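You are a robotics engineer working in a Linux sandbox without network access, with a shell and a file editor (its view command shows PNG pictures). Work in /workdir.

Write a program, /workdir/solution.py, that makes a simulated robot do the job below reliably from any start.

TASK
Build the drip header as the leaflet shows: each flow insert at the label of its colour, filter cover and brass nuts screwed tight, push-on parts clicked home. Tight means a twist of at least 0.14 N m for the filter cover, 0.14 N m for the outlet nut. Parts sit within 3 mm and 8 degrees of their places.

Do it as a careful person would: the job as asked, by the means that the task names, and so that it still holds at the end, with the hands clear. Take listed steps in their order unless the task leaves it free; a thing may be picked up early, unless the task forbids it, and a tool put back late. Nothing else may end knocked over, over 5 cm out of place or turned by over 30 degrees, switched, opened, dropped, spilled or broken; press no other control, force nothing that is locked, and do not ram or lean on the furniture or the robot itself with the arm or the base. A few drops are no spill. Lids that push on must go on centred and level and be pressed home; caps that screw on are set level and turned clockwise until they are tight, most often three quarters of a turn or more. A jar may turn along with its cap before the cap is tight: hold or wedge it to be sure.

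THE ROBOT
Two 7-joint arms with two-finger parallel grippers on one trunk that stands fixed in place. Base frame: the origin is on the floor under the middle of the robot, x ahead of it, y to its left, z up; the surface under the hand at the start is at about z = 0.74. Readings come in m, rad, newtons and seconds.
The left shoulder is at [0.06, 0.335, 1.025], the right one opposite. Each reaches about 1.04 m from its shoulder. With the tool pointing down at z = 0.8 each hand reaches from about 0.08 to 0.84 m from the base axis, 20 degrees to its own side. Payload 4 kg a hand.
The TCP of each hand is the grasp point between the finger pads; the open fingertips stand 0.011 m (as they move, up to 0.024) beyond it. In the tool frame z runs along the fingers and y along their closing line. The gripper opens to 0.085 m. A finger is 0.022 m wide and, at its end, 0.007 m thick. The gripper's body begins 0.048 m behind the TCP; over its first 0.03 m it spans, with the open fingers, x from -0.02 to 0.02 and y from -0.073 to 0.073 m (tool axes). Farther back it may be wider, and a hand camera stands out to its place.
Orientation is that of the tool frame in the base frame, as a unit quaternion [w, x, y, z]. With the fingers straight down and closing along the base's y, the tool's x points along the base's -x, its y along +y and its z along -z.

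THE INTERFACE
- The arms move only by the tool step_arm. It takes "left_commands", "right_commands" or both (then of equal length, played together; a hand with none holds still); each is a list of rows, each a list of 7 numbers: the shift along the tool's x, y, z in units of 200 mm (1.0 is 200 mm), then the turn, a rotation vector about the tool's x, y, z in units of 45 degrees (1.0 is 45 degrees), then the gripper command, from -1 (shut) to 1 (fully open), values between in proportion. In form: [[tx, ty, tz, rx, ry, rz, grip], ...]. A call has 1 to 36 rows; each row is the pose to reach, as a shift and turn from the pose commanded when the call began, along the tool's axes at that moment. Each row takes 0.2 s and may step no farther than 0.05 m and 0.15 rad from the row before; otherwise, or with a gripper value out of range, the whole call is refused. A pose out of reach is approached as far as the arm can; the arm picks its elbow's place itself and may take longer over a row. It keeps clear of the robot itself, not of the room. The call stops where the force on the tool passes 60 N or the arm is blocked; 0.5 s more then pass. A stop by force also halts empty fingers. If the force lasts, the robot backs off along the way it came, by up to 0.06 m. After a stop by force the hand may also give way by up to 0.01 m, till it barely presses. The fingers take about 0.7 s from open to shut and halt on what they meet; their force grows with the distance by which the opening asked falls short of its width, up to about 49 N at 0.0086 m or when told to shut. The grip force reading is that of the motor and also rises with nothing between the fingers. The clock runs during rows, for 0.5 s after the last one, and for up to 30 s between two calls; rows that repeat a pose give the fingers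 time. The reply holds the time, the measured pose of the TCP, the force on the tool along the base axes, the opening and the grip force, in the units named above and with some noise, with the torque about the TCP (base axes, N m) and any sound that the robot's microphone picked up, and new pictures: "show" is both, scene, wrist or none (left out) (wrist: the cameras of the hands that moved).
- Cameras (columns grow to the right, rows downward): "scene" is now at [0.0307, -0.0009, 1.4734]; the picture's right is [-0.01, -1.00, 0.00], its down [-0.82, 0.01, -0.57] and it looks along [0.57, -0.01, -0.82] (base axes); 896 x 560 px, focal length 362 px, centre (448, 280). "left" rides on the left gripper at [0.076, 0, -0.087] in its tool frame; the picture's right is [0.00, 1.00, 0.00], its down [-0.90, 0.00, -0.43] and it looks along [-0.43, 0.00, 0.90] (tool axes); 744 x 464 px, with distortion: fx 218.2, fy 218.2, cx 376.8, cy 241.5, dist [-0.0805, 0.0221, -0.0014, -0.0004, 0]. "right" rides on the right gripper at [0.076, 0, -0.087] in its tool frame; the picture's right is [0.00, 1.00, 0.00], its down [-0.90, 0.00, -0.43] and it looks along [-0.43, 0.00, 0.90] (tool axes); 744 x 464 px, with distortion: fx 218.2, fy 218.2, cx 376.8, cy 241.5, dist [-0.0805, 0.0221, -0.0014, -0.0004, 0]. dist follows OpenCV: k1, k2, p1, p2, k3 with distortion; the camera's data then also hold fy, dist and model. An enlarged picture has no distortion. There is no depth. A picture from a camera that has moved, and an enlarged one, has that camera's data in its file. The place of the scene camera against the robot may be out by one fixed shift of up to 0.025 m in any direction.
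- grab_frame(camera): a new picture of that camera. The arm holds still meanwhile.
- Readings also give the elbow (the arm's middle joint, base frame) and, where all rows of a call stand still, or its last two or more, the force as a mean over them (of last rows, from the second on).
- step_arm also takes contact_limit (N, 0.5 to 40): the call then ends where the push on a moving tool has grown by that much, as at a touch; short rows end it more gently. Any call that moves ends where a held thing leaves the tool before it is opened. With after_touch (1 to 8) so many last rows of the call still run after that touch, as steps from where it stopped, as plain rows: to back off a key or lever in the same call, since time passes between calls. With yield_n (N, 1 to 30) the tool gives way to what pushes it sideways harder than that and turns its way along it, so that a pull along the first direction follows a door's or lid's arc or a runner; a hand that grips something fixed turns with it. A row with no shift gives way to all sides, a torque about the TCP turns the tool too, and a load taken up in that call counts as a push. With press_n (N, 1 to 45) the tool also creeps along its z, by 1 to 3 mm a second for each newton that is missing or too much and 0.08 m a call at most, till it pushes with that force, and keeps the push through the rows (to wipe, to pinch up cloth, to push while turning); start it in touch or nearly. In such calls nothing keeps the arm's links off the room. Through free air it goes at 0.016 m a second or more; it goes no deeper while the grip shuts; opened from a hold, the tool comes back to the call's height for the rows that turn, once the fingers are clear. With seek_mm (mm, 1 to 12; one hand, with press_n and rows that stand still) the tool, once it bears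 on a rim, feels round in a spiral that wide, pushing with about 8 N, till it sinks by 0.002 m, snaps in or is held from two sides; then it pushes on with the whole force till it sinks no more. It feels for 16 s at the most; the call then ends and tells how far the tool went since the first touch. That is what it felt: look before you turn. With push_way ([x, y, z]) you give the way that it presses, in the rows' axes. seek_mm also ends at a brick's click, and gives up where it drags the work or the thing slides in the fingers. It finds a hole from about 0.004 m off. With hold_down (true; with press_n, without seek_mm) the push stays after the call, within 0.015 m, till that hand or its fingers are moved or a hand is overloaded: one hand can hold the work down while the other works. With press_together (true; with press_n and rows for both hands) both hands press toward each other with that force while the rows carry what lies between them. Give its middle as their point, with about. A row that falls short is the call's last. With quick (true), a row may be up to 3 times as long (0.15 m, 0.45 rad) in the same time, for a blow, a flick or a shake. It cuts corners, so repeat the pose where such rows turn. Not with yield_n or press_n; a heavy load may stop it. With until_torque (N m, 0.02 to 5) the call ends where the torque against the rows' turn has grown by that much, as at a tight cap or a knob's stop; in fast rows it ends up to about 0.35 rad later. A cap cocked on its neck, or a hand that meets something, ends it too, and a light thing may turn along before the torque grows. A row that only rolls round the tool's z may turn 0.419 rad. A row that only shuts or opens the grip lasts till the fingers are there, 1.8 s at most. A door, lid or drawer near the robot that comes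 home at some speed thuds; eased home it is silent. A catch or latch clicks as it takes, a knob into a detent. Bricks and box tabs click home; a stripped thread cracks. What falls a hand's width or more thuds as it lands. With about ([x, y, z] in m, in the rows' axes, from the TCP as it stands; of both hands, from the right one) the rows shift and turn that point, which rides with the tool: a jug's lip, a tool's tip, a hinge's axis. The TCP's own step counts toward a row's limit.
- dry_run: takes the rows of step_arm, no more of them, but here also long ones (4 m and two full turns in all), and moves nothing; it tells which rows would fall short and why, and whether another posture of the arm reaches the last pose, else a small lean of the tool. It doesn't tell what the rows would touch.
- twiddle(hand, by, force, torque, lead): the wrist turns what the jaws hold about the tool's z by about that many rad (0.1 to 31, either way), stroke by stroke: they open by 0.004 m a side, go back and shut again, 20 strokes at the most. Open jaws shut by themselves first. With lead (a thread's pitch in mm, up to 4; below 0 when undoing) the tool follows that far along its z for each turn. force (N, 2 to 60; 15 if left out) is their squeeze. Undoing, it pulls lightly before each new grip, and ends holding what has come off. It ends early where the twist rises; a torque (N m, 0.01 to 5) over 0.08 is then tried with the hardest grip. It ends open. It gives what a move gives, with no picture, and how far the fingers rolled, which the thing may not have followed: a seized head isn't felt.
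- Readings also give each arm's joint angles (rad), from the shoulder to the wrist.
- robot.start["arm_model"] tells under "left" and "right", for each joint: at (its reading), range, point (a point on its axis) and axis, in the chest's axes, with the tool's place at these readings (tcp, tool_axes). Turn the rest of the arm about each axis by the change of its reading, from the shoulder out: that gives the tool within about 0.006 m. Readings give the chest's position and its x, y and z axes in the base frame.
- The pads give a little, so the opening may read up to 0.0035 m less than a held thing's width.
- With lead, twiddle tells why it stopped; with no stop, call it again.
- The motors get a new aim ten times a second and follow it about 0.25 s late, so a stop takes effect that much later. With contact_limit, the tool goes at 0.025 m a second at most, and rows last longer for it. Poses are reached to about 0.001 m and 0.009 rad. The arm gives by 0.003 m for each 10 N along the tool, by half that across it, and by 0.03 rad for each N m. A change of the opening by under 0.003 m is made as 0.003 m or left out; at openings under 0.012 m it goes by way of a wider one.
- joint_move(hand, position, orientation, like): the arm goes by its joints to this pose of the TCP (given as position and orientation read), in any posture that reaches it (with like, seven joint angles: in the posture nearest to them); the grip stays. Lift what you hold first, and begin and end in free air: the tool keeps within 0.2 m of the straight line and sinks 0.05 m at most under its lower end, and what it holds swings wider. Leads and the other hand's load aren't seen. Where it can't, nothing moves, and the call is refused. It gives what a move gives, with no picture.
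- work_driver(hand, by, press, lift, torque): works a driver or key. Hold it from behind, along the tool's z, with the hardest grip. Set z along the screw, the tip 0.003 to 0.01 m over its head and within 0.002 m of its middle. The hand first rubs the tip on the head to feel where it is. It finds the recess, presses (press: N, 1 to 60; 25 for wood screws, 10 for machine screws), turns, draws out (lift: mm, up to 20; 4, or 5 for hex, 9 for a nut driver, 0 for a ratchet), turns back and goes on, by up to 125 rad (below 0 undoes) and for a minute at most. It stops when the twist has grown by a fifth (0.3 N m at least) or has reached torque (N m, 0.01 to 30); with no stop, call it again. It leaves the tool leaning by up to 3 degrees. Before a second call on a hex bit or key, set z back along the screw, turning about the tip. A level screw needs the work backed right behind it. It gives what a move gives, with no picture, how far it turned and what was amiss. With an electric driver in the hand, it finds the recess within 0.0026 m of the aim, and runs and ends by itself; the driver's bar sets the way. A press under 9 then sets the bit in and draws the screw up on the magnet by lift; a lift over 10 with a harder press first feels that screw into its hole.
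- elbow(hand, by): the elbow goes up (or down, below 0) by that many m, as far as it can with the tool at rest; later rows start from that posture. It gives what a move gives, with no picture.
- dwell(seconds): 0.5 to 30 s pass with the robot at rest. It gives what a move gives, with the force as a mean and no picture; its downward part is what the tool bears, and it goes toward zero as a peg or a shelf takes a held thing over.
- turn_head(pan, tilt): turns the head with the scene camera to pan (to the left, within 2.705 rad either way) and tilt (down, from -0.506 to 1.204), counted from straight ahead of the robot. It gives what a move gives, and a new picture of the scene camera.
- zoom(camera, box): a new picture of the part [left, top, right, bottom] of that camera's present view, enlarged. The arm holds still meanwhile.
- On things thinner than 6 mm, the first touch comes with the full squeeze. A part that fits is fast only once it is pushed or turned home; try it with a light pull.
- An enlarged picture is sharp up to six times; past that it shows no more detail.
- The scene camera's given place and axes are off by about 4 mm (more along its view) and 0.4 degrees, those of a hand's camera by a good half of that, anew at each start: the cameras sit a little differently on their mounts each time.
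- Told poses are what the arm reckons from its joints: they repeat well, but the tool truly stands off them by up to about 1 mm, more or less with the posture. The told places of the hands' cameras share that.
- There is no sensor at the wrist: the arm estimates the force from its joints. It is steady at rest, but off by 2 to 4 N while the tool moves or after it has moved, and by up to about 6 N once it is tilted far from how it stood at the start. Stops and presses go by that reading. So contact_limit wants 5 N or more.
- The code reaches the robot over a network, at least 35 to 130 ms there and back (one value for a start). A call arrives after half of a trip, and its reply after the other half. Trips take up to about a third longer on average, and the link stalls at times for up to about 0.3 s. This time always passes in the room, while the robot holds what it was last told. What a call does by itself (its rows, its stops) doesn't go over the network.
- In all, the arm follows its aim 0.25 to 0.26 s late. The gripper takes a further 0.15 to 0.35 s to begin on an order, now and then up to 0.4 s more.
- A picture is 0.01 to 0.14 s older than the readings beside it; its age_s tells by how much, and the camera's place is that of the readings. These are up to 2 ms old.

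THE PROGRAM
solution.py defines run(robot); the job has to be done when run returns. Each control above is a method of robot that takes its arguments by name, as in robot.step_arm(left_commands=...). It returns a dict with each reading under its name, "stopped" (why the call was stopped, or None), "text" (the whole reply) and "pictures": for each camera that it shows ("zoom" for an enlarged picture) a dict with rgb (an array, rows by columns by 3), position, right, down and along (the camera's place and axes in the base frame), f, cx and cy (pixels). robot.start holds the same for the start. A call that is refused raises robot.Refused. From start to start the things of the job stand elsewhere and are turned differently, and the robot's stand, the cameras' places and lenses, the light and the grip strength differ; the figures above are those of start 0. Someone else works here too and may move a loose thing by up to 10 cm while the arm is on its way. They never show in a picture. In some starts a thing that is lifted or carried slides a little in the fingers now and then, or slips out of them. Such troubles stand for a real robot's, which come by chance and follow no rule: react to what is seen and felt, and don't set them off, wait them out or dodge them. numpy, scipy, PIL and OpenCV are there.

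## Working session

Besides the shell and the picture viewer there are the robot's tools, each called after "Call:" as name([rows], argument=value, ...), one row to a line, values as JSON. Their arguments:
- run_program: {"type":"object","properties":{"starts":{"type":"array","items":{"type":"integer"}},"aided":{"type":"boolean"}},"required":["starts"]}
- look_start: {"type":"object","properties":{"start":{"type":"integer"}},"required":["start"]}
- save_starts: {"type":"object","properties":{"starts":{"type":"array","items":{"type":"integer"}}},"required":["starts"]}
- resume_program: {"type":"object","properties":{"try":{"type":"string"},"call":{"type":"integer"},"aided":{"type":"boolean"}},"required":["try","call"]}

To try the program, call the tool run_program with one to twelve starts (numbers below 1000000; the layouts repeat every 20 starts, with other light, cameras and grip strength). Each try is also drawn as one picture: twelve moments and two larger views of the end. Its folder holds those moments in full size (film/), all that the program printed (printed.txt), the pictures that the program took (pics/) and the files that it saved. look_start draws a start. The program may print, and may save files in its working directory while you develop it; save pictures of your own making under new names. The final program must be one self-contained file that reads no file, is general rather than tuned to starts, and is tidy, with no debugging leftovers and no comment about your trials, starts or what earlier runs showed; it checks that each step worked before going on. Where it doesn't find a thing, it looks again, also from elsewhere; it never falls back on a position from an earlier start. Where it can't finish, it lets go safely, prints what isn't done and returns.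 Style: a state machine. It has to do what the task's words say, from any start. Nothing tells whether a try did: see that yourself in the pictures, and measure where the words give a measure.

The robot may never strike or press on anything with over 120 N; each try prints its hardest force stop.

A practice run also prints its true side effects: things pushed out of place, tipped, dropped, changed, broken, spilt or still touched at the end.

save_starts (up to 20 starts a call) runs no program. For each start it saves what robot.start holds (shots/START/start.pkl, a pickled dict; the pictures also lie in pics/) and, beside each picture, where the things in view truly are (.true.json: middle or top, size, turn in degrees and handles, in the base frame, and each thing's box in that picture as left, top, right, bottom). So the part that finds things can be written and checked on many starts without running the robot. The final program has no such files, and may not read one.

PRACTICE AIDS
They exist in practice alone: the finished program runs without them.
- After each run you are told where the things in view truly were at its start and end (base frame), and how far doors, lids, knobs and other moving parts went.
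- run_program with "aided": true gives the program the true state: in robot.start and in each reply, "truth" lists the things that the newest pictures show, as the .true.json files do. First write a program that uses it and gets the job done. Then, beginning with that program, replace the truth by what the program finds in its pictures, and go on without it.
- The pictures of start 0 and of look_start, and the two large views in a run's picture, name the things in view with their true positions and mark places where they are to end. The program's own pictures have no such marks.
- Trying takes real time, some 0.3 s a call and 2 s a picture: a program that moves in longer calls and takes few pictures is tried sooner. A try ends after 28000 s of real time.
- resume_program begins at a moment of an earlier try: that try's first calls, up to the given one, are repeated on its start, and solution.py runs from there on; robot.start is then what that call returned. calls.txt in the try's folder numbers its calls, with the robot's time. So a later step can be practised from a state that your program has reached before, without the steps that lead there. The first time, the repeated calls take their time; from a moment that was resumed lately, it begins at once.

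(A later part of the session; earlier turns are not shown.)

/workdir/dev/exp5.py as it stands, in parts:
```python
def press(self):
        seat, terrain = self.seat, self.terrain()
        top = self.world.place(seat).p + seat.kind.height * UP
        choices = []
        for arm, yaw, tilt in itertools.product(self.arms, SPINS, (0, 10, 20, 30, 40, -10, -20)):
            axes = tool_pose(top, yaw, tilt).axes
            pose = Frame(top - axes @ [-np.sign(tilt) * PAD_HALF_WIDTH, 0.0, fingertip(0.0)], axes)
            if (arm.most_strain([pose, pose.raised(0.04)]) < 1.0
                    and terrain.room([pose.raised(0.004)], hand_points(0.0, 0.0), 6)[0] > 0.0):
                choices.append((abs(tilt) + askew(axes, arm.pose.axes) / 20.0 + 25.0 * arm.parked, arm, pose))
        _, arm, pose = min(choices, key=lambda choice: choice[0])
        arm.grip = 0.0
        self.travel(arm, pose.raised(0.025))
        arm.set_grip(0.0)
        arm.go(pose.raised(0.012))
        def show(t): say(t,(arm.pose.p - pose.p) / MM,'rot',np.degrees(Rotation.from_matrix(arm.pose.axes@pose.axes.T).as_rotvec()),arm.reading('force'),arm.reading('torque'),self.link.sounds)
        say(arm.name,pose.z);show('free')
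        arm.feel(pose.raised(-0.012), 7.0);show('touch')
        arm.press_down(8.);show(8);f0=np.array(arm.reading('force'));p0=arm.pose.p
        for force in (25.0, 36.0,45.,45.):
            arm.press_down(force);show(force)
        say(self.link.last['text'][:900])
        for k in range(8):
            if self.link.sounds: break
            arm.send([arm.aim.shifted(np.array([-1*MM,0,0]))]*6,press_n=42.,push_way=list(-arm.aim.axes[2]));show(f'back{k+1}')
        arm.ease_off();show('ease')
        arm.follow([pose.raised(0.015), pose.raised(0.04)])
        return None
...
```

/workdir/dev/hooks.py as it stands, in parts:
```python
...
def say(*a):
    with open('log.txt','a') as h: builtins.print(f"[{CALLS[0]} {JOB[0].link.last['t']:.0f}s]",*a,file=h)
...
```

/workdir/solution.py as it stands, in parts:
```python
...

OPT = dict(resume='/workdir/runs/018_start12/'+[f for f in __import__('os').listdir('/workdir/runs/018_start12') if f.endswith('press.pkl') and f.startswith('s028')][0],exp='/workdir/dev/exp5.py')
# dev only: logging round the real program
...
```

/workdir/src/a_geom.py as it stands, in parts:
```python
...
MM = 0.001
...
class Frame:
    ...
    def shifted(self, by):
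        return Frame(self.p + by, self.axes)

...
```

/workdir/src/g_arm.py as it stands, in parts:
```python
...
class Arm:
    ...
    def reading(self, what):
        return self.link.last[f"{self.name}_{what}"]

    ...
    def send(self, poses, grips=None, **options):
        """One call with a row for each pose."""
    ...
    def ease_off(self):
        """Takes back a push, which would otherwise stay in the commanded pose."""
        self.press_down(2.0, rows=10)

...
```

```bash
cd /workdir && cat $(ls -dt runs/*/ | head -1)log.txt | cut -c1-260
```

```text
[287 530s] SET_UP
[294 550s] right [ 0.24  0.24 -0.94]
[294 550s] free [ 0.04  0.15 11.96] rot [-0.09  0.02  0.11] [1.0, 0.2, -1.3] [0.07, 0.2, 0.15] []
[295 552s] touch [-0.46 -0.05  0.26] rot [-0.09  0.02  0.11] [0.8, 1.2, 0.8] [-0.19, 0.19, 0.1] []
[296 555s] 8 [-0.06  0.15  0.16] rot [-0.04 -0.1   0.14] [-1.7, 0.3, 7.8] [-0.16, 0.31, 0.17] []
[297 557s] 25.0 [ 1.54  0.85 -0.34] rot [ 0.32 -0.96  0.12] [-7.2, -0.1, 24.4] [-0.13, 0.41, 0.05] []
[298 559s] 36.0 [ 1.64  0.85 -0.34] rot [ 0.29 -1.23  0.24] [-13.3, -1.1, 35.8] [-0.11, 0.58, 0.07] []
[299 562s] 45.0 [2.64 0.95 0.86] rot [ 0.31 -1.59  0.2 ] [0.5, 0.5, 2.5] [-0.01, 0.22, 0.19] []
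[300 564s] 45.0 [ 5.94 -0.25  0.56] rot [ 0.54 -2.78  0.32] [1.2, -0.1, 3.7] [-0.04, 0.19, 0.06] []
[300 564s] t: 564.3
left_position: [0.3405, 0.5006, 1.0212]
left_orientation: [0.001, 0.818, -0.575, 0.001]
left_force: [0.7, -1.4, 1.6]
left_mean force: [0.44, -1.21, 2.51]
left_torque: [0.17, 0.13, 0.06]
left_gripper_width: 0.0336
left_grip_force: 0.0
left_joint angles: [-0.545, 0.084, 0.009, 1.855, -0.003, 1.203, 1.778]
left_elbow: [0.087, 0.353, 1.4441]
right_position: [0.8293, -0.2351, 0.8615]
right_orientation: [-0.062, 0.904, 0.38, 0.184]
right_force: [1.2, -0.1, 3.7]
right_mean force: [-12.73, 0.06, 27.25]
right_torque: [-0.04, 0.19, 0.06]
right_gripper_width: 0.0
right_grip_force: 47.1
right_joint angles: [-0.035, 1.108, -0.202, 0.689, -0.077, 1.049, 0.796]
right_elbow: [0.4361, -0.349, 1.2128]
right joints allow a turn about the tool's z of: [4.014, -2.443]
chest position: [-0.0001, -0.0001, 1.0247]
chest axes: [[1.0, 0.0, 0.0001], [0.0, 1.0, 0.0], [-0.0001, 0.0, 1.0]]
head pan, tilt: [0.
[301 566s] back1 [ 7.74 -0.45 -0.64] rot [ 0.87 -4.16  0.28] [-12.2, -2.7, 35.9] [-0.08, 0.44, 0.23] []
[302 568s] back2 [ 8.94 -1.15  0.46] rot [ 0.9  -4.53  0.28] [-1.1, 0.2, 3.9] [-0.06, 0.04, 0.04] []
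[303 570s] back3 [10.44 -1.55 -0.84] rot [ 1.11 -5.98  0.37] [-14.7, -2.8, 36.7] [-0.27, 0.43, 0.14] []
[304 572s] back4 [12.04 -1.75  0.26] rot [ 1.07 -6.23  0.44] [-0.5, -1.1, 4.2] [-0.03, 0.12, 0.33] []
[305 574s] back5 [13.24 -1.45 -1.14] rot [ 1.43 -7.59  0.19] [-13.1, -2.5, 37.6] [-0.08, 0.58, 0.17] []
[306 576s] back6 [13.94 -1.25 -4.04] rot [ 1.48 -7.7   0.18] [1.9, 0.8, -0.4] [-0.06, 0.07, 0.22] []
[307 578s] back7 [ 20.34   1.15 -22.54] rot [ 1.79 -9.23 -0.06] [8.3, 3.2, 11.5] [-0.09, 0.09, 0.14] []
[308 580s]   heard snap
[308 580s] back8 [ 26.04   4.35 -32.64] rot [ 2.22 -9.93 -0.15] [2.1, 1.0, 0.3] [-0.12, -0.06, 0.16] ['snap']
[309 583s] ease [ 26.34   4.25 -33.34] rot [  2.17 -10.1   -0.13] [1.7, 0.4, 1.3] [0.01, -0.06, 0.21] ['snap']
[310 584s] !! END real 48 cpu 1 troubles 0
```

```bash
cd /workdir && python3 - <<'E'
s=open('dev/exp5.py').read()
i=s.index("        for force in (25.0");j=s.index("        arm.ease_off()")
s=s[:i]+'''        shift=np.zeros(3)
        for force in (20.0,20.,20.,28.,28.,35.,35.,40.,40.,45.,45.):
            r=arm.send([arm.aim.shifted(shift)]*7,press_n=force,push_way=list(-arm.aim.axes[2]));show(f'{force} {shift/MM} {r["stopped"]}')
            if r['stopped']: say(r['text'][-500:]);break
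            if self.link.sounds: break
            shift=np.array(arm.reading('force'))*[1,1,0]*.25*MM
'''+s[j:]
open('dev/exp5.py','w').write(s)
E
```

```text
(no output)
```

Call:
resume_program(try="runs/018_start12", call=287)

```text
start 12: the program ran to its end; ended at 567 s after 16 calls; force stops 0; side effects: none; picture: runs/020_start12/film.png
truly, at the start (base frame, m): filter screen middle [0.56, 0.299, 0.773], turned -64.0 degrees; pressure cartridge middle [0.702, 0.381, 0.758], turned 116.0 degrees; blue flow insert middle [0.618, 0.043, 0.762], turned -92.0 degrees; yellow flow insert middle [0.791, 0.226, 0.756], turned 67.0 degrees; green flow insert middle [0.658, -0.123, 0.756], turned -103.0 degrees; orange flow insert middle [0.672, 0.103, 0.756], turned 51.0 degrees; filter cover middle [0.414, 0.169, 0.763], turned 132.0 degrees; cartridge cap middle [0.443, 0.074, 0.757], turned 145.0 degrees; pressure gauge middle [0.47, -0.032, 0.76], turned -121.0 degrees; air vent middle [0.718, 0.224, 0.751], turned 167.0 degrees; valve handwheel middle [0.564, -0.07, 0.748], turned 118.0 degrees; valve handwheel middle [0.536, -0.133, 0.748], turned 75.0 degrees; valve handwheel middle [0.493, -0.286, 0.748], turned -107.0 degrees; valve handwheel middle [0.417, -0.417, 0.748], turned -138.0 degrees; outlet nut middle [0.663, -0.234, 0.755], turned 139.0 degrees; outlet nut middle [0.75, -0.282, 0.754], turned 109.0 degrees
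truly, at the end (base frame, m): filter screen middle [0.822, 0.07, 0.825], turned -4.0 degrees; blue flow insert middle [0.618, 0.043, 0.762], turned -92.0 degrees; yellow flow insert middle [0.791, 0.226, 0.756], turned 67.0 degrees; green flow insert middle [0.658, -0.123, 0.756], turned -103.0 degrees; orange flow insert middle [0.672, 0.103, 0.756], turned 51.0 degrees; filter cover middle [0.822, 0.07, 0.828], turned 95.0 degrees; cartridge cap middle [0.822, 0.01, 0.811], turned 115.0 degrees; pressure gauge middle [0.47, -0.032, 0.76], turned -121.0 degrees; air vent middle [0.822, -0.235, 0.811], turned 114.0 degrees; valve handwheel middle [0.564, -0.07, 0.748], turned 118.0 degrees; valve handwheel middle [0.536, -0.133, 0.748], turned 75.0 degrees; valve handwheel middle [0.493, -0.286, 0.748], turned -107.0 degrees; valve handwheel middle [0.417, -0.417, 0.748], turned -138.0 degrees; outlet nut middle [0.663, -0.234, 0.755], turned 139.0 degrees; outlet nut middle [0.75, -0.282, 0.754], turned 109.0 degrees; outlet nut middle [0.672, -0.365, 0.754], turned -158.0 degrees
END real 29 cpu 1 troubles 0
```

```bash
cd /workdir && cat $(ls -dt runs/*/ | head -1)log.txt | cut -c1-260
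```

```text
[287 530s] SET_UP
[295 551s] right [ 0.24  0.24 -0.94]
[295 551s] free [-0.06  0.25 11.06] rot [-0.04  0.3  -0.11] [1.8, 1.4, 1.2] [-0.27, 0.16, 0.11] []
[296 554s] touch [-0.06  0.55  0.36] rot [-0.05  0.03 -0.1 ] [1.3, 1.9, 0.1] [-0.23, 0.15, 0.15] []
[297 556s] 8 [0.24 0.65 0.26] rot [-0.03 -0.32 -0.14] [-1.8, 1.3, 8.1] [-0.18, 0.22, 0.13] []
[298 558s] 20.0 [0. 0. 0.] None [1.74 1.05 0.16] rot [ 0.26 -0.71 -0.11] [-4.2, 1.7, 19.5] [-0.28, 0.28, 0.04] []
[299 560s] 20.0 [-1.05  0.42  0.  ] None [1.34 1.05 0.16] rot [ 0.24 -0.96 -0.15] [-2.9, 1.7, 20.2] [-0.34, 0.24, 0.1] []
[300 562s] 20.0 [-0.72  0.42  0.  ] None [1.34 1.25 0.16] rot [ 0.24 -0.96 -0.15] [-2.7, 0.8, 20.1] [-0.3, 0.24, 0.12] []
[301 564s]   heard snap
[301 564s] 28.0 [-0.68  0.2   0.  ] None [-0.46  0.35 -1.04] rot [-0.01 -0.95 -0.18] [-9.8, -1.3, 28.7] [-0.21, 0.57, 0.18] ['snap']
[302 566s] ease [-0.66  0.25 -0.84] rot [-0.03 -0.32 -0.14] [4.2, 0.1, 1.9] [0.04, 0.12, 0.23] ['snap']
[303 567s] !! END real 29 cpu 1 troubles 0
```

```bash
cd /workdir && wc -l src/*.py && cat dev/mk.sh && cat src/i_job.py
```

```text
   131 src/a_geom.py
   171 src/b_solids.py
   186 src/c_things.py
   285 src/d_view.py
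   432 src/e_world.py
   104 src/f_hand.py
   237 src/g_arm.py
   220 src/h_plan.py
   561 src/i_job.py
  2327 total
#!/bin/bash
# usage: mk.sh [python dict of dev options | final]
cd /workdir
cat src/[a-z]_*.py > solution.py
if [ "$1" != final ]; then echo "
OPT = ${1:-dict()}" >> solution.py; cat dev/hooks.py >> solution.py; fi
python3 -m pyflakes solution.py 2>/dev/null | head -20; python3 -c "import ast;ast.parse(open('/workdir/solution.py').read())"


# ---------------------------------------------------------------- the job

TRIES_PER_SEAT, STEPS_PER_SEAT = 8, 160
TIGHT_TWIST = 0.6       # well above the twist that is asked for, since the reading is rough


class State(Enum):
    SET_UP = auto()
    SURVEY = auto()
    SEARCH = auto()
    PLAN = auto()
    LOOK = auto()
    GRASP = auto()
    BRING = auto()
    SET_DOWN = auto()
    INSERT = auto()
    SCREW = auto()
    RELEASE = auto()
    PRESS = auto()
    INSPECT = auto()
    RECOVER = auto()
    REVIEW = auto()
    FINISH = auto()


class Job:
    """Builds the header. Each state is the method of its name, which gives the next state."""

    def __init__(self, robot):
        self.link = Link(robot)
        self.arms = [Arm(self.link, name) for name in HANDS]
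        self.world, self.scene = World(), Camera()
        self.thing = None           # the part that is being worked on
        self.carry = None           # how it is to be carried
        self.holding = False
        self.view = None            # the close look that a hand has just taken
        self.looks = 0              # close looks since the last grasp
        self.popped = False         # something was heard to come off
        self.tries, self.steps = Counter(), Counter()

    def run(self):
        state = State.SET_UP
        while state:
            self.steps[self.seat] += 1
            if self.steps[self.seat] > STEPS_PER_SEAT and state is State.PLAN:
                state = State.FINISH
            try:
                state = getattr(self, state.name.lower())()
            except Trouble as trouble:
                print(f"{state.name}: {trouble}")
                self.tries[self.seat] += 1
                state = State.RECOVER
            self.listen()

    @property
    def seat(self):
        return self.world.seat

    def listen(self):
        """Notes from the sounds whether the part whose turn it is has clicked home."""
        while self.link.sounds:
            sound = self.link.sounds.pop(0)
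            self.popped |= sound == "pop"
            if self.seat:
                self.seat.fast = sound != "pop"

    # ------------------------------------------------------------ getting about

    def terrain(self):
        return Terrain(self.world.solids())

    def travel(self, arm, goal, tolerance=2.0 * MM):
        """Takes the hand, with what it holds, to the goal; the other one gets out of the way first."""
        for other in self.arms:
            if other is not arm:
                self.park(other)
        points = hand_points(max(arm.width, arm.grip), 0.0)
        if self.holding:
            points = np.vstack([points, self.carry.held.to_base(self.thing.kind.shape.skin)])
        arm.travel(goal, self.terrain(), points, tolerance)

    def park(self, arm):
        if not arm.parked:
            arm.travel(arm.rest_pose, self.terrain(), hand_points(arm.width), 0.02)
            arm.parked = True

    def viewpoints(self, arm, point, distance):
        """Poses that suit the arm, are clear of everything and show the point."""
        poses = [arm.viewpoint(point, distance, spin, tilt)
                 for spin in range(45, 316, 15) for tilt in range(-30, 51, 10)]
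        rooms = self.terrain().room(poses, hand_points(max(arm.width, arm.grip), 0.0), 15)
        return [pose for pose, room in zip(poses, rooms) if room > 0.015 and arm.most_strain([pose]) < 0.97]

    def look_from_best(self, arms, point, distance, merit, breadth=0.2):
        """Looks at the point from the pose whose camera place has the most merit, less the way there."""
        choices = [(merit((pose @ arm.lens).p) - askew(pose.axes, arm.pose.axes) / 900.0 - 0.2 * arm.parked,
                    arm, pose) for arm in arms for pose in self.viewpoints(arm, point, distance)]
        if not choices:
            raise Trouble("there is no place to look from")
        _, arm, pose = max(choices, key=lambda choice: choice[0])
        self.travel(arm, pose)
        return arm.look(point, breadth)

    def scene_view(self):
        """The table in four enlarged pictures of the scene camera."""
        picture = self.link.robot.start["pictures"]["scene"]
        rows, columns = picture["rgb"].shape[:2]
        width = min(8 * round(0.094 * picture["f"]), columns // 16 * 8)
        height = width * rows // columns
        return View.of(joined([self.link.zoom("scene", columns // 2 - across_by, rows // 2 - up_by, width)
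                               for across_by in (width, 0) for up_by in (height, 0)]), self.scene)

    # ------------------------------------------------------------ getting to know the table

    def set_up(self):
        world = self.world
        for arm in self.arms:
            arm.unwind()
        self.link.call("turn_head", pan=0.0, tilt=1.0 + 0.06 * (self.tries[None] % 3))
        view = self.scene_view()
        seen = world.find_header(view)
        world.header = seen.raised(TABLE_Z - seen.p[2])
        self.scene.mount = self.scene.mount.shifted((world.header.p - seen.p) @ view.told.axes)
        world.find_surroundings(view)
        for arm in self.arms:
            found = self.calibrate(arm)
            if arm is self.arms[0]:
                found_level = found.raised(TABLE_Z - found.p[2])
                self.scene.mount = self.scene.mount.shifted((found_level.p - world.header.p) @ view.told.axes)
                world.header = found_level
            arm.offset = arm.offset + found.p - world.header.p
            arm.aim = arm.pose
        fit(world.body(), world.header, freedom(), [view], span=4.0 * MM, spacing=3.0 * MM,
            mount=freedom(0.01 * np.eye(3), 0.007 * np.eye(3)))
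        world.find_surroundings(view)
        world.read_labels(view)
        return State.SURVEY

    def calibrate(self, arm):
        """Finds the header and the camera's error on its mount together, from views all round."""
        views, header = [], self.world.header
        for spin, tilt in ((180, 30), (120, 10), (60, 0), (55, -25), (240, 10), (300, 0), (305, -25)):
            choices = [(point, arm.viewpoint(point, 0.2, spin, tilt + more)) for back in (0.0, 0.04, 0.08)
                       for more in (0, 10) for point in [header.to_base(np.array([-back, 0.05 * arm.side, 0.012]))]]
            for point, pose in choices:
                if arm.most_strain([pose]) < 1.0 and pose.p[2] > TABLE_Z + 0.11:
                    self.travel(arm, pose)
                    views.append(arm.look(point, 0.38))
                    break
        if len(views) < 3:
            raise Trouble(f"the {arm.name} hand cannot get a view of the header")
        frame = self.world.find_header(views[0], header)
        frame = frame.raised(TABLE_Z - frame.p[2])
        for span in MM * np.array([8.0, 2.0]):
            frame, found = fit(self.world.body(), frame, freedom(np.diag([0.01, 0.01, 0.003]), [0.03 * UP]), views,
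                               span=span, spacing=3.0 * MM, mount=freedom(0.003 * np.eye(3), 0.005 * np.eye(3)))
        if found < 0.55:
            raise Trouble(f"the {arm.name} hand's views of the header do not agree")
        return frame

    def survey(self):
        for arm in self.arms:
            self.park(arm)
        self.view = None
        self.world.update(self.scene_view(), afresh=True)
        return State.PLAN

    def search(self):
        """Looks for a missing part with the hands' cameras, on and round the header first."""
        places = [(50, 150), (50, 0), (50, -130), (170, 160), (170, -60), (0, 330), (0, -250),
                  *((x, y) for x in (-130, -280) for y in (0, 200, -200, 400))]
        for x, y in places:
            point = (self.world.header @ spot(x, y, 20)).p
            if any(self.viewpoints(arm, point, 0.28) for arm in self.arms):
                self.world.update(self.look_from_best(self.arms, point, 0.28,
                                                      lambda eye: 3.0 * unit(eye - point)[2], 0.4))
            if self.world.loose(self.seat.kind):
                return State.PLAN
        raise Trouble(f"the {self.seat.kind.name} was not found")

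    # ------------------------------------------------------------ taking a part

    def plan(self):
        """Chooses the part, the hand and the next move for the seat whose turn it is."""
        seat = self.seat
        if not seat:
            return State.REVIEW
        things = self.world.loose(seat.kind)
        if not things:
            return State.SEARCH
        seated = [thing for thing in things if self.world.seated(thing)]
        if seated and not self.start_over():
            self.thing = seated[0]
            if seat.kind.joint == CLICK and (self.popped or not seat.fast):
                return State.PRESS
            if seat.kind.joint == DROP or seat.fast:
                return State.INSPECT
        planner, things = Planner(self.world, self.arms), seated or things
        self.carry = planner.carry_for(seat, things)
        if not self.carry and self.looks < len(things):
            self.thing = things[self.looks]
            return State.LOOK
        self.carry = self.carry or planner.carry_to_free(seat, things)
        if not self.carry:
            raise Trouble(f"there is no way to take the {seat.kind.name}")
        self.thing, arm = self.carry.thing, self.carry.arm
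        seen = self.view and self.thing.seen_in is self.view and self.view.camera is arm.camera
        near = askew(arm.pose.axes, self.carry.take.axes) < 40.0
        if seen and (self.thing.sure and near or self.looks > 3):
            return State.GRASP
        if self.looks > 7:
            raise Trouble(f"the {self.thing.kind.name} could not be made out")
        return State.LOOK

    def start_over(self):
        """Whether a part that stands on its seat has failed so often that it is taken off again."""
        return self.tries[self.seat] % 3 == 2 and not self.seat.fast

    def look(self):
        """Takes a close look at the part, from where the hand is about to come down on it."""
        world, thing, carry = self.world, self.thing, self.carry
        arms = [carry.arm] if carry else self.arms
        self.looks += 1
        for arm in arms:
            arm.grip = min((carry or thing.kind).width + 0.025, FULL_OPENING)
        pose = None
        if carry and (thing.sure or self.looks == 1) and self.looks % 3:
            pose = carry.take.shifted(0.035 * (UP - carry.take.z))
            room = self.terrain().room([pose], hand_points(carry.arm.grip, 0.0), 15)[0]
            pose = pose.raised(max(0.015 - room, 0.0))
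        if pose and carry.arm.most_strain([pose]) < 1.1:
            self.travel(carry.arm, pose)
            self.view = carry.arm.look(thing.middle, 0.19)
        else:
            end = thing.frame.z * (1.0 if self.looks % 2 else -1.0)

            def merit(eye):
                toward = unit(eye - thing.middle)
                return (min(toward[2], 0.7) + 0.3 * toward @ end - 2.0 * abs(abs(toward @ end) - 0.75)
                        - 2.0 * world.hidden(thing, eye))

            self.view = self.look_from_best(arms, thing.middle, 0.18, merit)
        count = len(world.things)
        evidence = world.update(self.view)
        strange = evidence.strange(thing.middle, 0.06) > 100.0 * MM * MM and self.looks == 1
        return State.SURVEY if strange or len(world.things) < count else State.PLAN

    def grasp(self):
        carry, arm, kind = self.carry, self.carry.arm, self.thing.kind
        closing = carry.take.axes[:, 1]
        back = unit(UP - closing[2] * closing)
        self.view, self.looks = None, 0
        arm.grip = carry.width + 2.0 * FINGER_GAP
        above = carry.take.shifted(0.022 * back)
        height = max(arm.pose.p[2] - above.p[2], 0.0)
        if askew(arm.pose.axes, above.axes) < 40.0 and self.terrain().room(
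                between(arm.pose, above.raised(height), 0.01), hand_points(carry.width), 4).min() > 0.005:
            arm.go(above, [above.raised(height)])
        else:
            self.travel(arm, above, 0.3 * MM)
        if arm.feel(carry.take, 8.0) and norm(arm.pose.p - carry.take.p) > 1.5 * MM:
            raise Trouble(f"the fingers met something beside the {kind.name}")
        arm.go(carry.take)
        arm.set_grip(0.0)
        self.check_grip()
        self.holding = True
        self.world.things.remove(self.thing)
        if self.world.seated(self.thing) and kind.joint == SCREW and not self.start_over():
            return State.SCREW
        arm.follow(between(arm.aim, carry.take.shifted(0.024 * back), 0.012))
        self.check_grip()
        return State.BRING

    def check_grip(self):
        if not -6.0 * MM < self.carry.arm.width - self.carry.width < 3.0 * MM:
            raise Trouble(f"the {self.thing.kind.name} is not in the fingers as it should be")

    def bring(self):
        carry = self.carry
        self.travel(carry.arm, carry.put.raised((self.world.entry(carry.seat) if carry.seat else 0.012) + 0.008))
        self.check_grip()
        return State.INSERT if carry.seat else State.SET_DOWN

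    def look_at_held(self, point):
        """Looks at the held part and at the point under it, and notes how the part sits in the fingers."""
        carry, arm, thing = self.carry, self.carry.arm, self.thing
        thing.frame = arm.pose @ carry.held
        view, others = arm.look((thing.middle + point) / 2.0, 0.21), self.world.solids()
        closing, up = arm.pose.axes[:, 1], thing.frame.z
        fits = []
        for span, sideways, lengthways in MM * np.array([[4.0, 2.0, 0.01], [10.0, 0.7, 6.0]]):
            seen = replace(thing)
            twists = freedom([sideways * np.cross(closing, up), 0.5 * MM * closing, lengthways * up], [0.05 * closing])
            fits.append((trace_thing(seen, [view], others, span, twists), seen))
            if fits[0][0] > 0.3 and norm(fits[0][1].middle - thing.middle) < 3.3 * MM:
                break
        found, seen = max(fits, key=lambda entry: entry[0] + 8.0 * (thing.middle - entry[1].middle)[2])
        self.note('held', view, thing, seen, found, len(fits) > 1, fits)
        if found < 0.25:
            raise Trouble(f"the {thing.kind.name} has moved in the fingers")
        thing.frame, carry.held = seen.frame, arm.pose.inverse @ seen.frame
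        return view

    def set_down(self):
        carry = self.carry
        goal = carry.put @ carry.held
        self.look_at_held(goal.to_base(self.thing.kind.middle))
        self.lower_and_let_go(aligned(carry.put, carry.held, goal), 0.01)
        return State.PLAN

    def lower_and_let_go(self, put, height):
        """Sets the held part down by feel, from this height."""
        arm, thing = self.carry.arm, self.thing
        arm.go(put.raised(height))
        if not arm.feel(put.raised(-0.016)):
            raise Trouble(f"the {thing.kind.name} did not touch the mat")
        frame = arm.pose @ self.carry.held
        middle = frame.to_base(thing.kind.middle)
        self.note('down', (underside(thing.kind, frame) - TABLE_Z) / MM)
        lean = min(thing.kind.leans, key=lambda lean: abs(lean - angle(frame.z, UP)))
        thing.frame = resting(thing.kind, middle, bearing(frame.z), lean, TABLE_Z)
        self.let_go()

    def let_go(self):
        """Opens the fingers and lifts them off the part."""
        arm = self.carry.arm
        arm.set_grip(min(max(arm.width, self.carry.width) + 2.0 * FINGER_GAP, FULL_OPENING))
        if self.holding:
            self.world.things.append(self.thing)
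        self.holding = False
        arm.follow([*between(arm.aim, arm.aim.raised(0.02), 0.012), *[arm.aim.raised(0.04)] * 2])
        arm.aim = arm.pose

    # ------------------------------------------------------------ fitting a part

    def find_seat(self, view, others):
        """The seat's place as this view shows the header round it."""
        world = self.world
        header, found = fit(world.body(), world.header, freedom(MM * np.diag([2.0, 2.0, 0.3])), [view],
                            [*others, *solids_of(world.things)], near=(world.place(self.seat).p, 0.07))
        self.note('seat', (header.p - world.header.p) / MM, found)
        if found < 0.3:
            raise Trouble("the header is not where it was")
        return header @ self.seat.foot

    def height_over_seat(self):
        """How far the held part is above its place."""
        return (self.carry.arm.pose @ self.carry.held).p[2] - self.world.place(self.seat).p[2]

    def insert(self):
        """Lines the part up with its seat by eye, and lowers it by feel."""
        carry, arm, kind = self.carry, self.carry.arm, self.seat.kind
        self.seat.fast = False
        for entry in sorted({self.world.entry(self.seat), SOCKET_DEPTH}, reverse=True):
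            arm.go(carry.put.raised(entry + 0.008))
            view = self.look_at_held(self.world.place(self.seat).p)
            carry.put = aligned(carry.put, carry.held, self.find_seat(view, self.thing.solids))
        arm.go(carry.put.raised(SOCKET_DEPTH + 0.004), tolerance=0.15 * MM)
        touched = arm.feel(carry.put.raised(-0.012), 7.0)
        self.note('touch', touched, self.height_over_seat() / MM)
        entered = (9.0 if kind.joint == SCREW else 5.0) * MM
        if self.height_over_seat() > entered:
            arm.press_down(10.0, seek_mm=4)
            self.note('seek', self.height_over_seat() / MM, self.link.last['text'].split('first touch:')[-1][:28])
            arm.ease_off()
        self.check_grip()
        if self.height_over_seat() > entered:
            raise Trouble(f"the {kind.name} did not go into its socket")
        return State.SCREW if kind.joint == SCREW else State.RELEASE

    def screw(self):
        """Turns the part about its own axis, stroke by stroke, until the twist stops it again and again."""
        carry, arm = self.carry, self.carry.arm
        start, height = arm.pose, max(self.height_over_seat(), 0.0)
        centre, total, stops = (start @ carry.held).p, 0.0, 0

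        def poses(first, last, sunk, lead):
            return [start.turned(-math.radians(a) * UP, centre).raised(-sunk - lead * a / 360.0)
                    for a in np.linspace(first, last, int(abs(last - first) / ROW_TURN) + 2)[1:]]

        while True:
            done, stopped, sunk = 0.0, None, min(THREAD_PITCH * total / 360.0, height)
            while not stopped and done < carry.stroke - 5.0:
                stopped = arm.send(poses(done, min(done + 150.0, carry.stroke), sunk + MM, THREAD_PITCH),
                                   until_torque=TIGHT_TWIST)["stopped"]
                done += wrap(bearing(start.axes[:, 1]) - bearing(arm.pose.axes[:, 1]) - done)
                self.note('stroke', total, done, stopped and stopped[:20], arm.reading('torque'), arm.reading('force'), self.height_over_seat() / MM)
            total += done
            stops = 0 if not stopped else stops + 1 if done < 30.0 else 1
            if stops >= (2 if total > 350.0 * THREAD_TURNS else 4) or total > 360.0 * (THREAD_TURNS + 1.0):
                break
            arm.set_grip(carry.width + 2.0 * FINGER_GAP)
            back = poses(done, 0.0, min(THREAD_PITCH * total / 360.0, height), 0.0)
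            arm.go(back[-1], back[:-1], 1.3 * MM)
            arm.set_grip(0.0)
            self.check_grip()
        if stopped:
            arm.follow(poses(done, done + 12.0, sunk, 0.0))
            arm.aim = arm.pose
        if self.height_over_seat() > 3.0 * MM and height > 3.0 * MM:
            raise Trouble(f"the {self.seat.kind.name} did not run down its thread")
        self.seat.fast = True
        return State.RELEASE

    def release(self):
        self.thing.frame = self.world.place(self.seat)
        self.let_go()
        return State.PRESS if self.seat.kind.joint == CLICK else State.INSPECT

    def press(self):
        """Presses the part home from above with the shut fingers."""
        seat, terrain = self.seat, self.terrain()
        top = self.world.place(seat).p + seat.kind.height * UP
        choices = []
        for arm, yaw, tilt in itertools.product(self.arms, SPINS, (0, 10, 20, 30, 40, -10, -20)):
            axes = tool_pose(top, yaw, tilt).axes
            pose = Frame(top - axes @ [-np.sign(tilt) * PAD_HALF_WIDTH, 0.0, fingertip(0.0)], axes)
            if (arm.most_strain([pose, pose.raised(0.04)]) < 1.0
                    and terrain.room([pose.raised(0.004)], hand_points(0.0, 0.0), 6)[0] > 0.0):
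                choices.append((abs(tilt) + askew(axes, arm.pose.axes) / 20.0 + 25.0 * arm.parked, arm, pose))
        if not choices:
            raise Trouble(f"there is no way to press the {seat.kind.name}")
        _, arm, pose = min(choices, key=lambda choice: choice[0])
        arm.grip = 0.0
        self.travel(arm, pose.raised(0.025))
        arm.set_grip(0.0)
        arm.go(pose.raised(0.012))
        if not arm.feel(pose.raised(-0.012), 7.0) or arm.pose.p[2] < pose.p[2] - 0.004:
            self.world.clear_seat()
            raise Trouble(f"the {seat.kind.name} is not on its seat")
        self.note('top', (arm.pose.p - pose.p) / MM, angle(pose.z, -UP))
        for force in (25.0, 36.0, 45.0):
            arm.press_down(force)
            self.note('press', force, (arm.pose.p - pose.p) / MM, self.link.sounds)
            if self.link.sounds:
                break
        arm.ease_off()
        arm.follow([pose.raised(0.015), pose.raised(0.04)])
        arm.aim = arm.pose
        self.listen()
        if not seat.fast:
            raise Trouble(f"the {seat.kind.name} did not click")
        return State.INSPECT

    def inspect(self):
        """Checks in a picture, and if need be in a second one, that the part stands at its place."""
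        world, seat, thing = self.world, self.seat, self.thing
        for arm in self.arms:
            arm.grip = arm.grip if arm.parked else max(arm.grip, 0.03)
        for slope in (28.0, 45.0):
            def merit(eye):
                return min(angle(unit(eye - thing.middle), UP), slope) / 30.0 - world.hidden(thing, eye)

            view = self.look_from_best(self.arms, thing.middle, 0.17, merit)
            place = self.find_seat(view, [])
            seen = world.on_seat(view, place)
            self.note('inspect', view, seen or thing, place, bool(seen))
            if seen and abs(seen.frame.p[2] - place.p[2]) < 2.5 * MM:
                world.clear_seat()
                seat.done = True
                return State.PLAN
        if seen:
            seat.fast = False
        else:
            world.clear_seat()
        raise Trouble(f"the {seat.kind.name} is not at its place")

    # ------------------------------------------------------------ troubles and the end

    def recover(self):
        """Gets the hands empty and clear."""
        self.view, self.looks = None, 0
        try:
            self.empty_hand()
            for arm in self.arms:
                arm.aim = arm.aim if arm.parked else arm.pose
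                self.park(arm)
        except Trouble as trouble:
            print(f"RECOVER: {trouble}")
            self.holding = False
            for arm in self.arms:
                self.back_out(arm)
        if self.tries[self.seat] >= TRIES_PER_SEAT:
            return State.FINISH
        return State.SURVEY if self.world.seats else State.SET_UP

    def empty_hand(self):
        """Leaves a held part on its seat if it is there, or else takes it back to where it was."""
        if not self.carry or self.carry.arm.parked:
            return
        carry, arm, thing = self.carry, self.carry.arm, self.thing
        arm.aim = arm.pose
        if self.holding:
            arm.set_grip(arm.grip)
            self.holding = arm.width > 4.0 * MM
        if self.holding:
            thing.frame = arm.pose @ carry.held
        if not self.holding or self.world.seated(thing):
            self.let_go()
        else:
            self.travel(arm, carry.take.raised(0.035))
            self.lower_and_let_go(carry.take, 0.03)

    def back_out(self, arm):
        """Opens the hand, lifts it as far as it goes and takes it to rest by the joints."""
        for step in (lambda: arm.set_grip(min(arm.width + 0.01, FULL_OPENING)),
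                     lambda: arm.follow([arm.pose.raised(0.05)]),
                     lambda: arm.follow([arm.pose.shifted(np.array([-0.05, 0.0, 0.08]))]), arm.unwind):
            try:
                arm.aim = arm.pose
                step()
            except Trouble as trouble:
                print(f"RECOVER: {trouble}")

    def review(self):
        """Looks over the finished header and takes up again any seat that is in doubt."""
        world = self.world
        for arm in self.arms:
            self.park(arm)
        if self.steps[State.REVIEW]:
            return State.FINISH
        self.steps[State.REVIEW] += 1
        view = self.scene_view().coarse(world.header.p, 1.0 * MM)
        doubted = []
        for seat in world.seats:
            if seat.kind.joint != DROP:
                seat.done = False
                share = Evidence(view, world.fixed()).support([Solid(seat.kind.shape, world.place(seat))])[1]
                seat.done = True
                self.note('review', seat.kind.name, share)
                if share < 0.1 or (self.popped and seat.kind.joint == CLICK):
                    doubted.append(seat)
        for seat in doubted:
            seat.done = False
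            world.things.append(Thing(seat.kind, world.place(seat)))
        return State.PLAN

    def finish(self):
        try:
            for arm in self.arms:
                self.park(arm)
        except Trouble as trouble:
            print(f"FINISH: {trouble}")
        left = [f"{seat.kind.name} ({seat.kind.joint})" for seat in self.world.seats if not seat.done]
        print("The drip header is built." if self.world.seats and not left
              else f"Not done: {', '.join(left) or 'the header was not found'}.")

    def note(self, *what):
        pass


def aligned(tool, held, goal):
    """The tool pose nearest to this one that puts the held part at the goal."""
    part = tool @ held
    return tool.turned(np.cross(part.z, goal.z), part.p).shifted(goal.p - part.p)


def run(robot):
    Job(robot).run()
```

```bash
cd /workdir && cat src/g_arm.py && cat dev/exp5.py
```

```text
# ---------------------------------------------------------------- the robot

ROW_SHIFT, ROW_TURN = 0.04, 7.5


class Link:
    """The robot's controls, with the latest readings and the sounds heard."""

    def __init__(self, robot):
        self.robot, self.last, self.sounds = robot, robot.start, []

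    def call(self, control, **arguments):
        try:
            reply = getattr(self.robot, control)(**arguments)
        except self.robot.Refused as refusal:
            raise Trouble(f"{control} was refused: {refusal}") from refusal
        if "left_position" in reply:
            self.last = reply
        self.sounds += re.findall("snap|click|pop", str(reply.get("heard")))
        return reply

    def zoom(self, camera, left, top, width):
        """An enlarged picture of a part of the camera's view, this many pixels wide."""
        rows, columns = self.robot.start["pictures"][camera]["rgb"].shape[:2]
        height = round(width * rows / columns)
        left, top = int(np.clip(left, 0, columns - width)), int(np.clip(top, 0, rows - height))
        return self.call("zoom", camera=camera, box=[left, top, left + width, top + height])["pictures"]["zoom"]


def between(start, end, shift=ROW_SHIFT, turning=ROW_TURN):
    """Poses on the straight way to the end, at most this far apart."""
    rotation = Rotation.from_matrix(end.axes @ start.axes.T).as_rotvec()
    count = int(max(norm(end.p - start.p) / shift, math.degrees(norm(rotation)) / turning)) + 1
    return [Frame(start.p + share * (end.p - start.p), turn(share * rotation) @ start.axes)
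            for share in np.arange(1, count + 1) / count]


def askew(first, second):
    """The angle between the axes of two frames, in degrees."""
    return np.degrees(np.arccos(np.clip((np.sum(first * second, axis=(-1, -2)) - 1.0) / 2.0, -1.0, 1.0)))


class Arm:
    """Moves one arm, knows which poses suit it, and takes pictures with its camera."""

    def __init__(self, link, name):
        self.link, self.name, self.side = link, name, 1.0 if name == "left" else -1.0
        start = link.robot.start
        joints = np.array(start["arm_model"][name]["point"])
        self.shoulder = joints[1] + start["chest position"]
        self.upper, self.fore = norm(joints[3] - joints[1]), norm(joints[5] - joints[3])
        self.hand = norm(start["arm_model"][name]["tcp"] - joints[5])
        self.offset = np.zeros(3)       # by how much the told places are off
        self.grip, self.aim = self.width, self.pose
        self.camera = Camera()
        self.lens = self.pose.inverse @ camera_frame(start["pictures"][name])
        self.parked = False

    def reading(self, what):
        return self.link.last[f"{self.name}_{what}"]

    @property
    def width(self):
        return self.reading("gripper_width")

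    @property
    def pose(self):
        w, x, y, z = self.reading("orientation")
        return Frame(self.reading("position") - self.offset, Rotation.from_quat([x, y, z, w]).as_matrix())

    # ------------------------------------------------------------ what suits the arm

    def _posture(self, p, z):
        """With the elbow up: the wrist's place, the elbow's hinge and the forearm's direction."""
        wrist = p - self.hand * z
        reach, out = norm(wrist - self.shoulder), unit(wrist - self.shoulder)
        hinge = unit(np.cross(UP, out))
        along = (self.upper ** 2 - self.fore ** 2 + reach ** 2) / (2.0 * reach)
        rise = np.sqrt(np.maximum(self.upper ** 2 - along ** 2, 0.0))
        return wrist, hinge, unit((reach - along)[..., None] * out - rise[..., None] * np.cross(out, hinge))

    def strain(self, p, axes):
        """How near the poses are to the arm's limits: up to 1 suits it well."""
        wrist, hinge, forearm = self._posture(p, axes[..., 2])
        reach, bend = norm(wrist - self.shoulder), angle(forearm, axes[..., 2])
        bend_axis = unit(np.cross(forearm, axes[..., 2]))
        return 1.0 + np.max([(reach - (self.upper + self.fore - 0.012)) / 0.06,
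                             (0.33 - reach) / 0.15,
                             (bend - 102.0) / 60.0,
                             (28.0 - bend) / 60.0,
                             (angle(bend_axis, hinge) - 80.0) / 100.0,
                             (40.0 - angle(bend_axis, axes[..., 1])) / 120.0,
                             (0.25 - wrist[..., 0]) / 0.25,
                             (-self.side * bearing(wrist - self.shoulder) - 55.0) / 60.0,
                             (np.abs(wrist[..., 1]) - 0.58) / 0.25], axis=0)

    def most_strain(self, poses):
        return self.strain(np.array([pose.p for pose in poses]), np.array([pose.axes for pose in poses])).max()

    def _polar(self, pose):
        """The wrist's distance and bearing from the shoulder, the tool's height, direction and roll."""
        wrist, _, forearm = self._posture(pose.p, pose.z)
        out, bend_axis = wrist - self.shoulder, unit(np.cross(forearm, pose.z))
        roll = math.atan2(-bend_axis @ pose.axes[:, 0], bend_axis @ pose.axes[:, 1]) % (2.0 * np.pi)
        return np.array([norm(out[:2]), bearing(out), pose.p[2],
                         *(pose.z @ Frame.level(UP, bearing(out)).axes), roll])

    def _from_polar(self, polar):
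        z = unit(Frame.level(UP, polar[1]).axes @ polar[3:6])
        p = np.array([*(self.shoulder + polar[0] * heading(polar[1]) + self.hand * z)[:2], polar[2]])
        y = turn(-polar[6] * z) @ unit(np.cross(self._posture(p, z)[2], z))
        return Frame(p, np.column_stack([np.cross(y, z), y, z]))

    def _sweep(self, stations):
        """Close poses round the shoulder, which never wind the wrist past its stop."""
        poses = [self._from_polar(stations[0])]
        for start, end in zip(stations, stations[1:]):
            for share in np.linspace(0.0, 1.0, 161)[1:]:
                pose = self._from_polar(start + share * (end - start))
                if share == 1.0 or norm(pose.p - poses[-1].p) > 0.022 or askew(pose.axes, poses[-1].axes) > 5.0:
                    poses.append(pose)
        return poses

    def route(self, goal, terrain, points):
        """Poses from here to the goal that keep the points that ride with the tool above the terrain."""
        first, last = self._polar(self.pose), self._polar(goal)
        drawn_in = [np.array([np.clip(end[0] - 0.08, 0.42, 0.6), *end[1:]]) for end in (first, last)]
        upright = [np.array([0.52, *end[1:3], 0.0, 0.0, -1.0, np.clip(end[6], 1.0, 5.3)]) for end in (first, last)]
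        routes = []
        for via in ([], drawn_in, upright):
            poses = self._sweep([first, *via, last])
            lowest = np.array([pose.to_base(points)[:, 2].min() for pose in poses])
            lift = np.maximum(0.015 - terrain.room(poses, points, 15), TABLE_Z + 0.035 - lowest)
            heights = np.pad(np.array([pose.p[2] for pose in poses]) + np.maximum(lift, 0.0), 1, "edge")
            heights = np.max([heights[:-2], heights[1:-1], heights[2:]], axis=0)
            heights = np.minimum(np.maximum.accumulate(heights), np.maximum.accumulate(heights[::-1])[::-1])
            routes.append([pose.raised(height - pose.p[2]) for pose, height in zip(poses, heights)])
            if self.most_strain(routes[-1]) < 1.12:
                return routes[-1]
        return min(routes, key=self.most_strain)

    # ------------------------------------------------------------ moving

    def send(self, poses, grips=None, **options):
        """One call with a row for each pose."""
        rows = [[*(self.aim.to_local(pose.p) / 0.2),
                 *(Rotation.from_matrix(self.aim.axes.T @ pose.axes).as_rotvec() / (np.pi / 4.0)),
                 float(np.clip(2.0 * grip / FULL_OPENING - 1.0, -1.0, 1.0))]
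                for pose, grip in zip(poses, grips or [self.grip] * len(poses))]
        reply = self.link.call("step_arm", **{f"{self.name}_commands": rows}, **options)
        self.parked = False
        short = "out of reach" in reply["text"]
        self.aim = self.pose if short or reply["stopped"] or "press_n" in options else poses[-1]
        if short:
            raise Trouble(f"the {self.name} arm did not reach its pose")
        if "left the tool" in str(reply["stopped"]) and len(poses) > 1:
            raise Trouble(f"the part slipped out of the {self.name} hand")
        return reply

    def follow(self, poses):
        """Goes through the poses, in as many rows as it takes."""
        rows = [row for start, end in zip([self.aim, *poses], poses) for row in between(start, end)]
        while rows:
            count = min(len(rows), 36)
            while askew(self.aim.axes, np.array([row.axes for row in rows[:count]])).max() > 165.0:
                count -= 1
            stopped = self.send(rows[:count])["stopped"]
            if stopped:
                raise Trouble(f"the {self.name} arm was stopped: {stopped}")
            rows = rows[count:]

    def go(self, goal, way=(), tolerance=0.3 * MM):
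        """Goes along the way to the goal and takes out what error is left."""
        self.follow([*way, goal, goal])
        for _ in range(3):
            if norm(self.pose.p - goal.p) < tolerance and askew(self.pose.axes, goal.axes) < 0.3 + tolerance / MM / 4:
                break
            self.aim = self.pose
            self.follow([goal, goal])

    def travel(self, goal, terrain, points, tolerance=2.0 * MM):
        """Goes over the terrain to the goal."""
        way = self.route(goal, terrain, points)
        self.go(goal, [way[0], *way, way[-1]], tolerance)

    def feel(self, goal, limit=6.0):
        """Goes slowly toward the goal until the tool touches; tells whether it did."""
        return bool(self.send(between(self.aim, goal, max(3.0 * MM, norm(goal.p - self.aim.p) / 30.0)),
                              contact_limit=limit)["stopped"])

    def press_down(self, force, rows=8, **options):
        return self.send([self.aim] * rows, press_n=force, push_way=list(-self.aim.axes[2]), **options)

    def ease_off(self):
        """Takes back a push, which would otherwise stay in the commanded pose."""
        self.press_down(2.0, rows=10)

        self.grip = opening
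        self.send([self.aim])

    @property
    def rest_pose(self):
        return tool_pose(np.array([0.34, 0.5 * self.side, 1.02]), 110.0 * self.side, 0.0)

    def unwind(self):
        """Goes by the joints to the rest pose, with the elbow up and the wrist in mid range."""
        x, y, z, w = Rotation.from_matrix(self.rest_pose.axes).as_quat()
        self.link.call("joint_move", hand=self.name, position=list(self.rest_pose.p),
                       orientation=[w, x, y, z], like=[-0.5, 0.1, 0.0, 1.6, 0.0, 1.4, 1.7])
        self.aim, self.parked = self.pose, True

    # ------------------------------------------------------------ looking

    def viewpoint(self, point, distance, spin, tilt):
        """The pose from which the camera sees the point well clear of the fingers."""
        axes = tool_pose(point, bearing(point - self.shoulder) + spin, tilt).axes
        return Frame(point - axes @ (self.lens.p + distance * leaning(180.0, 15.0)), axes)

    def look(self, point, breadth):
        """A view about this broad round the point."""
        picture = self.link.robot.start["pictures"][self.name]
        x, y, z = (self.pose @ self.lens).to_local(point)
        rows, columns = picture["rgb"].shape[:2]
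        width = int(np.clip(picture["f"] * breadth / z, columns / 5.0, columns / 1.7))
        zoomed = self.link.zoom(self.name, picture["cx"] + picture["f"] * x / z - width / 2.0,
                                picture["cy"] + picture["f"] * y / z - width * rows / columns / 2.0, width)
        hand = [Solid(block, self.pose, False)
                for block in finger_blocks(self.width, fingertip(self.width)) + BODY_BLOCKS[:1]]
        return View.of({**zoomed, "position": zoomed["position"] - self.offset}, self.camera, hand)


def tool_pose(p, yaw, tilt):
    """At no yaw the camera is toward the robot; a tilt lifts the camera's side."""
    return Frame.level(p, yaw) @ Frame(np.zeros(3), turn([0.0, math.radians(180.0 + tilt), 0.0]))
def press(self):
        seat, terrain = self.seat, self.terrain()
        top = self.world.place(seat).p + seat.kind.height * UP
        choices = []
        for arm, yaw, tilt in itertools.product(self.arms, SPINS, (0, 10, 20, 30, 40, -10, -20)):
            axes = tool_pose(top, yaw, tilt).axes
            pose = Frame(top - axes @ [-np.sign(tilt) * PAD_HALF_WIDTH, 0.0, fingertip(0.0)], axes)
            if (arm.most_strain([pose, pose.raised(0.04)]) < 1.0
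                    and terrain.room([pose.raised(0.004)], hand_points(0.0, 0.0), 6)[0] > 0.0):
                choices.append((abs(tilt) + askew(axes, arm.pose.axes) / 20.0 + 25.0 * arm.parked, arm, pose))
        _, arm, pose = min(choices, key=lambda choice: choice[0])
        arm.grip = 0.0
        self.travel(arm, pose.raised(0.025))
        arm.set_grip(0.0)
        arm.go(pose.raised(0.012))
        def show(t): say(t,(arm.pose.p - pose.p) / MM,'rot',np.degrees(Rotation.from_matrix(arm.pose.axes@pose.axes.T).as_rotvec()),arm.reading('force'),arm.reading('torque'),self.link.sounds)
        say(arm.name,pose.z);show('free')
        arm.feel(pose.raised(-0.012), 7.0);show('touch')
        arm.press_down(8.);show(8);f0=np.array(arm.reading('force'));p0=arm.pose.p
        shift=np.zeros(3)
        for force in (20.0,20.,20.,28.,28.,35.,35.,40.,40.,45.,45.):
            r=arm.send([arm.aim.shifted(shift)]*7,press_n=force,push_way=list(-arm.aim.axes[2]));show(f'{force} {shift/MM} {r["stopped"]}')
            if r['stopped']: say(r['text'][-500:]);break
            if self.link.sounds: break
            shift=np.array(arm.reading('force'))*[1,1,0]*.25*MM
        arm.ease_off();show('ease')
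        arm.follow([pose.raised(0.015), pose.raised(0.04)])
        return None
Job.press=press
```

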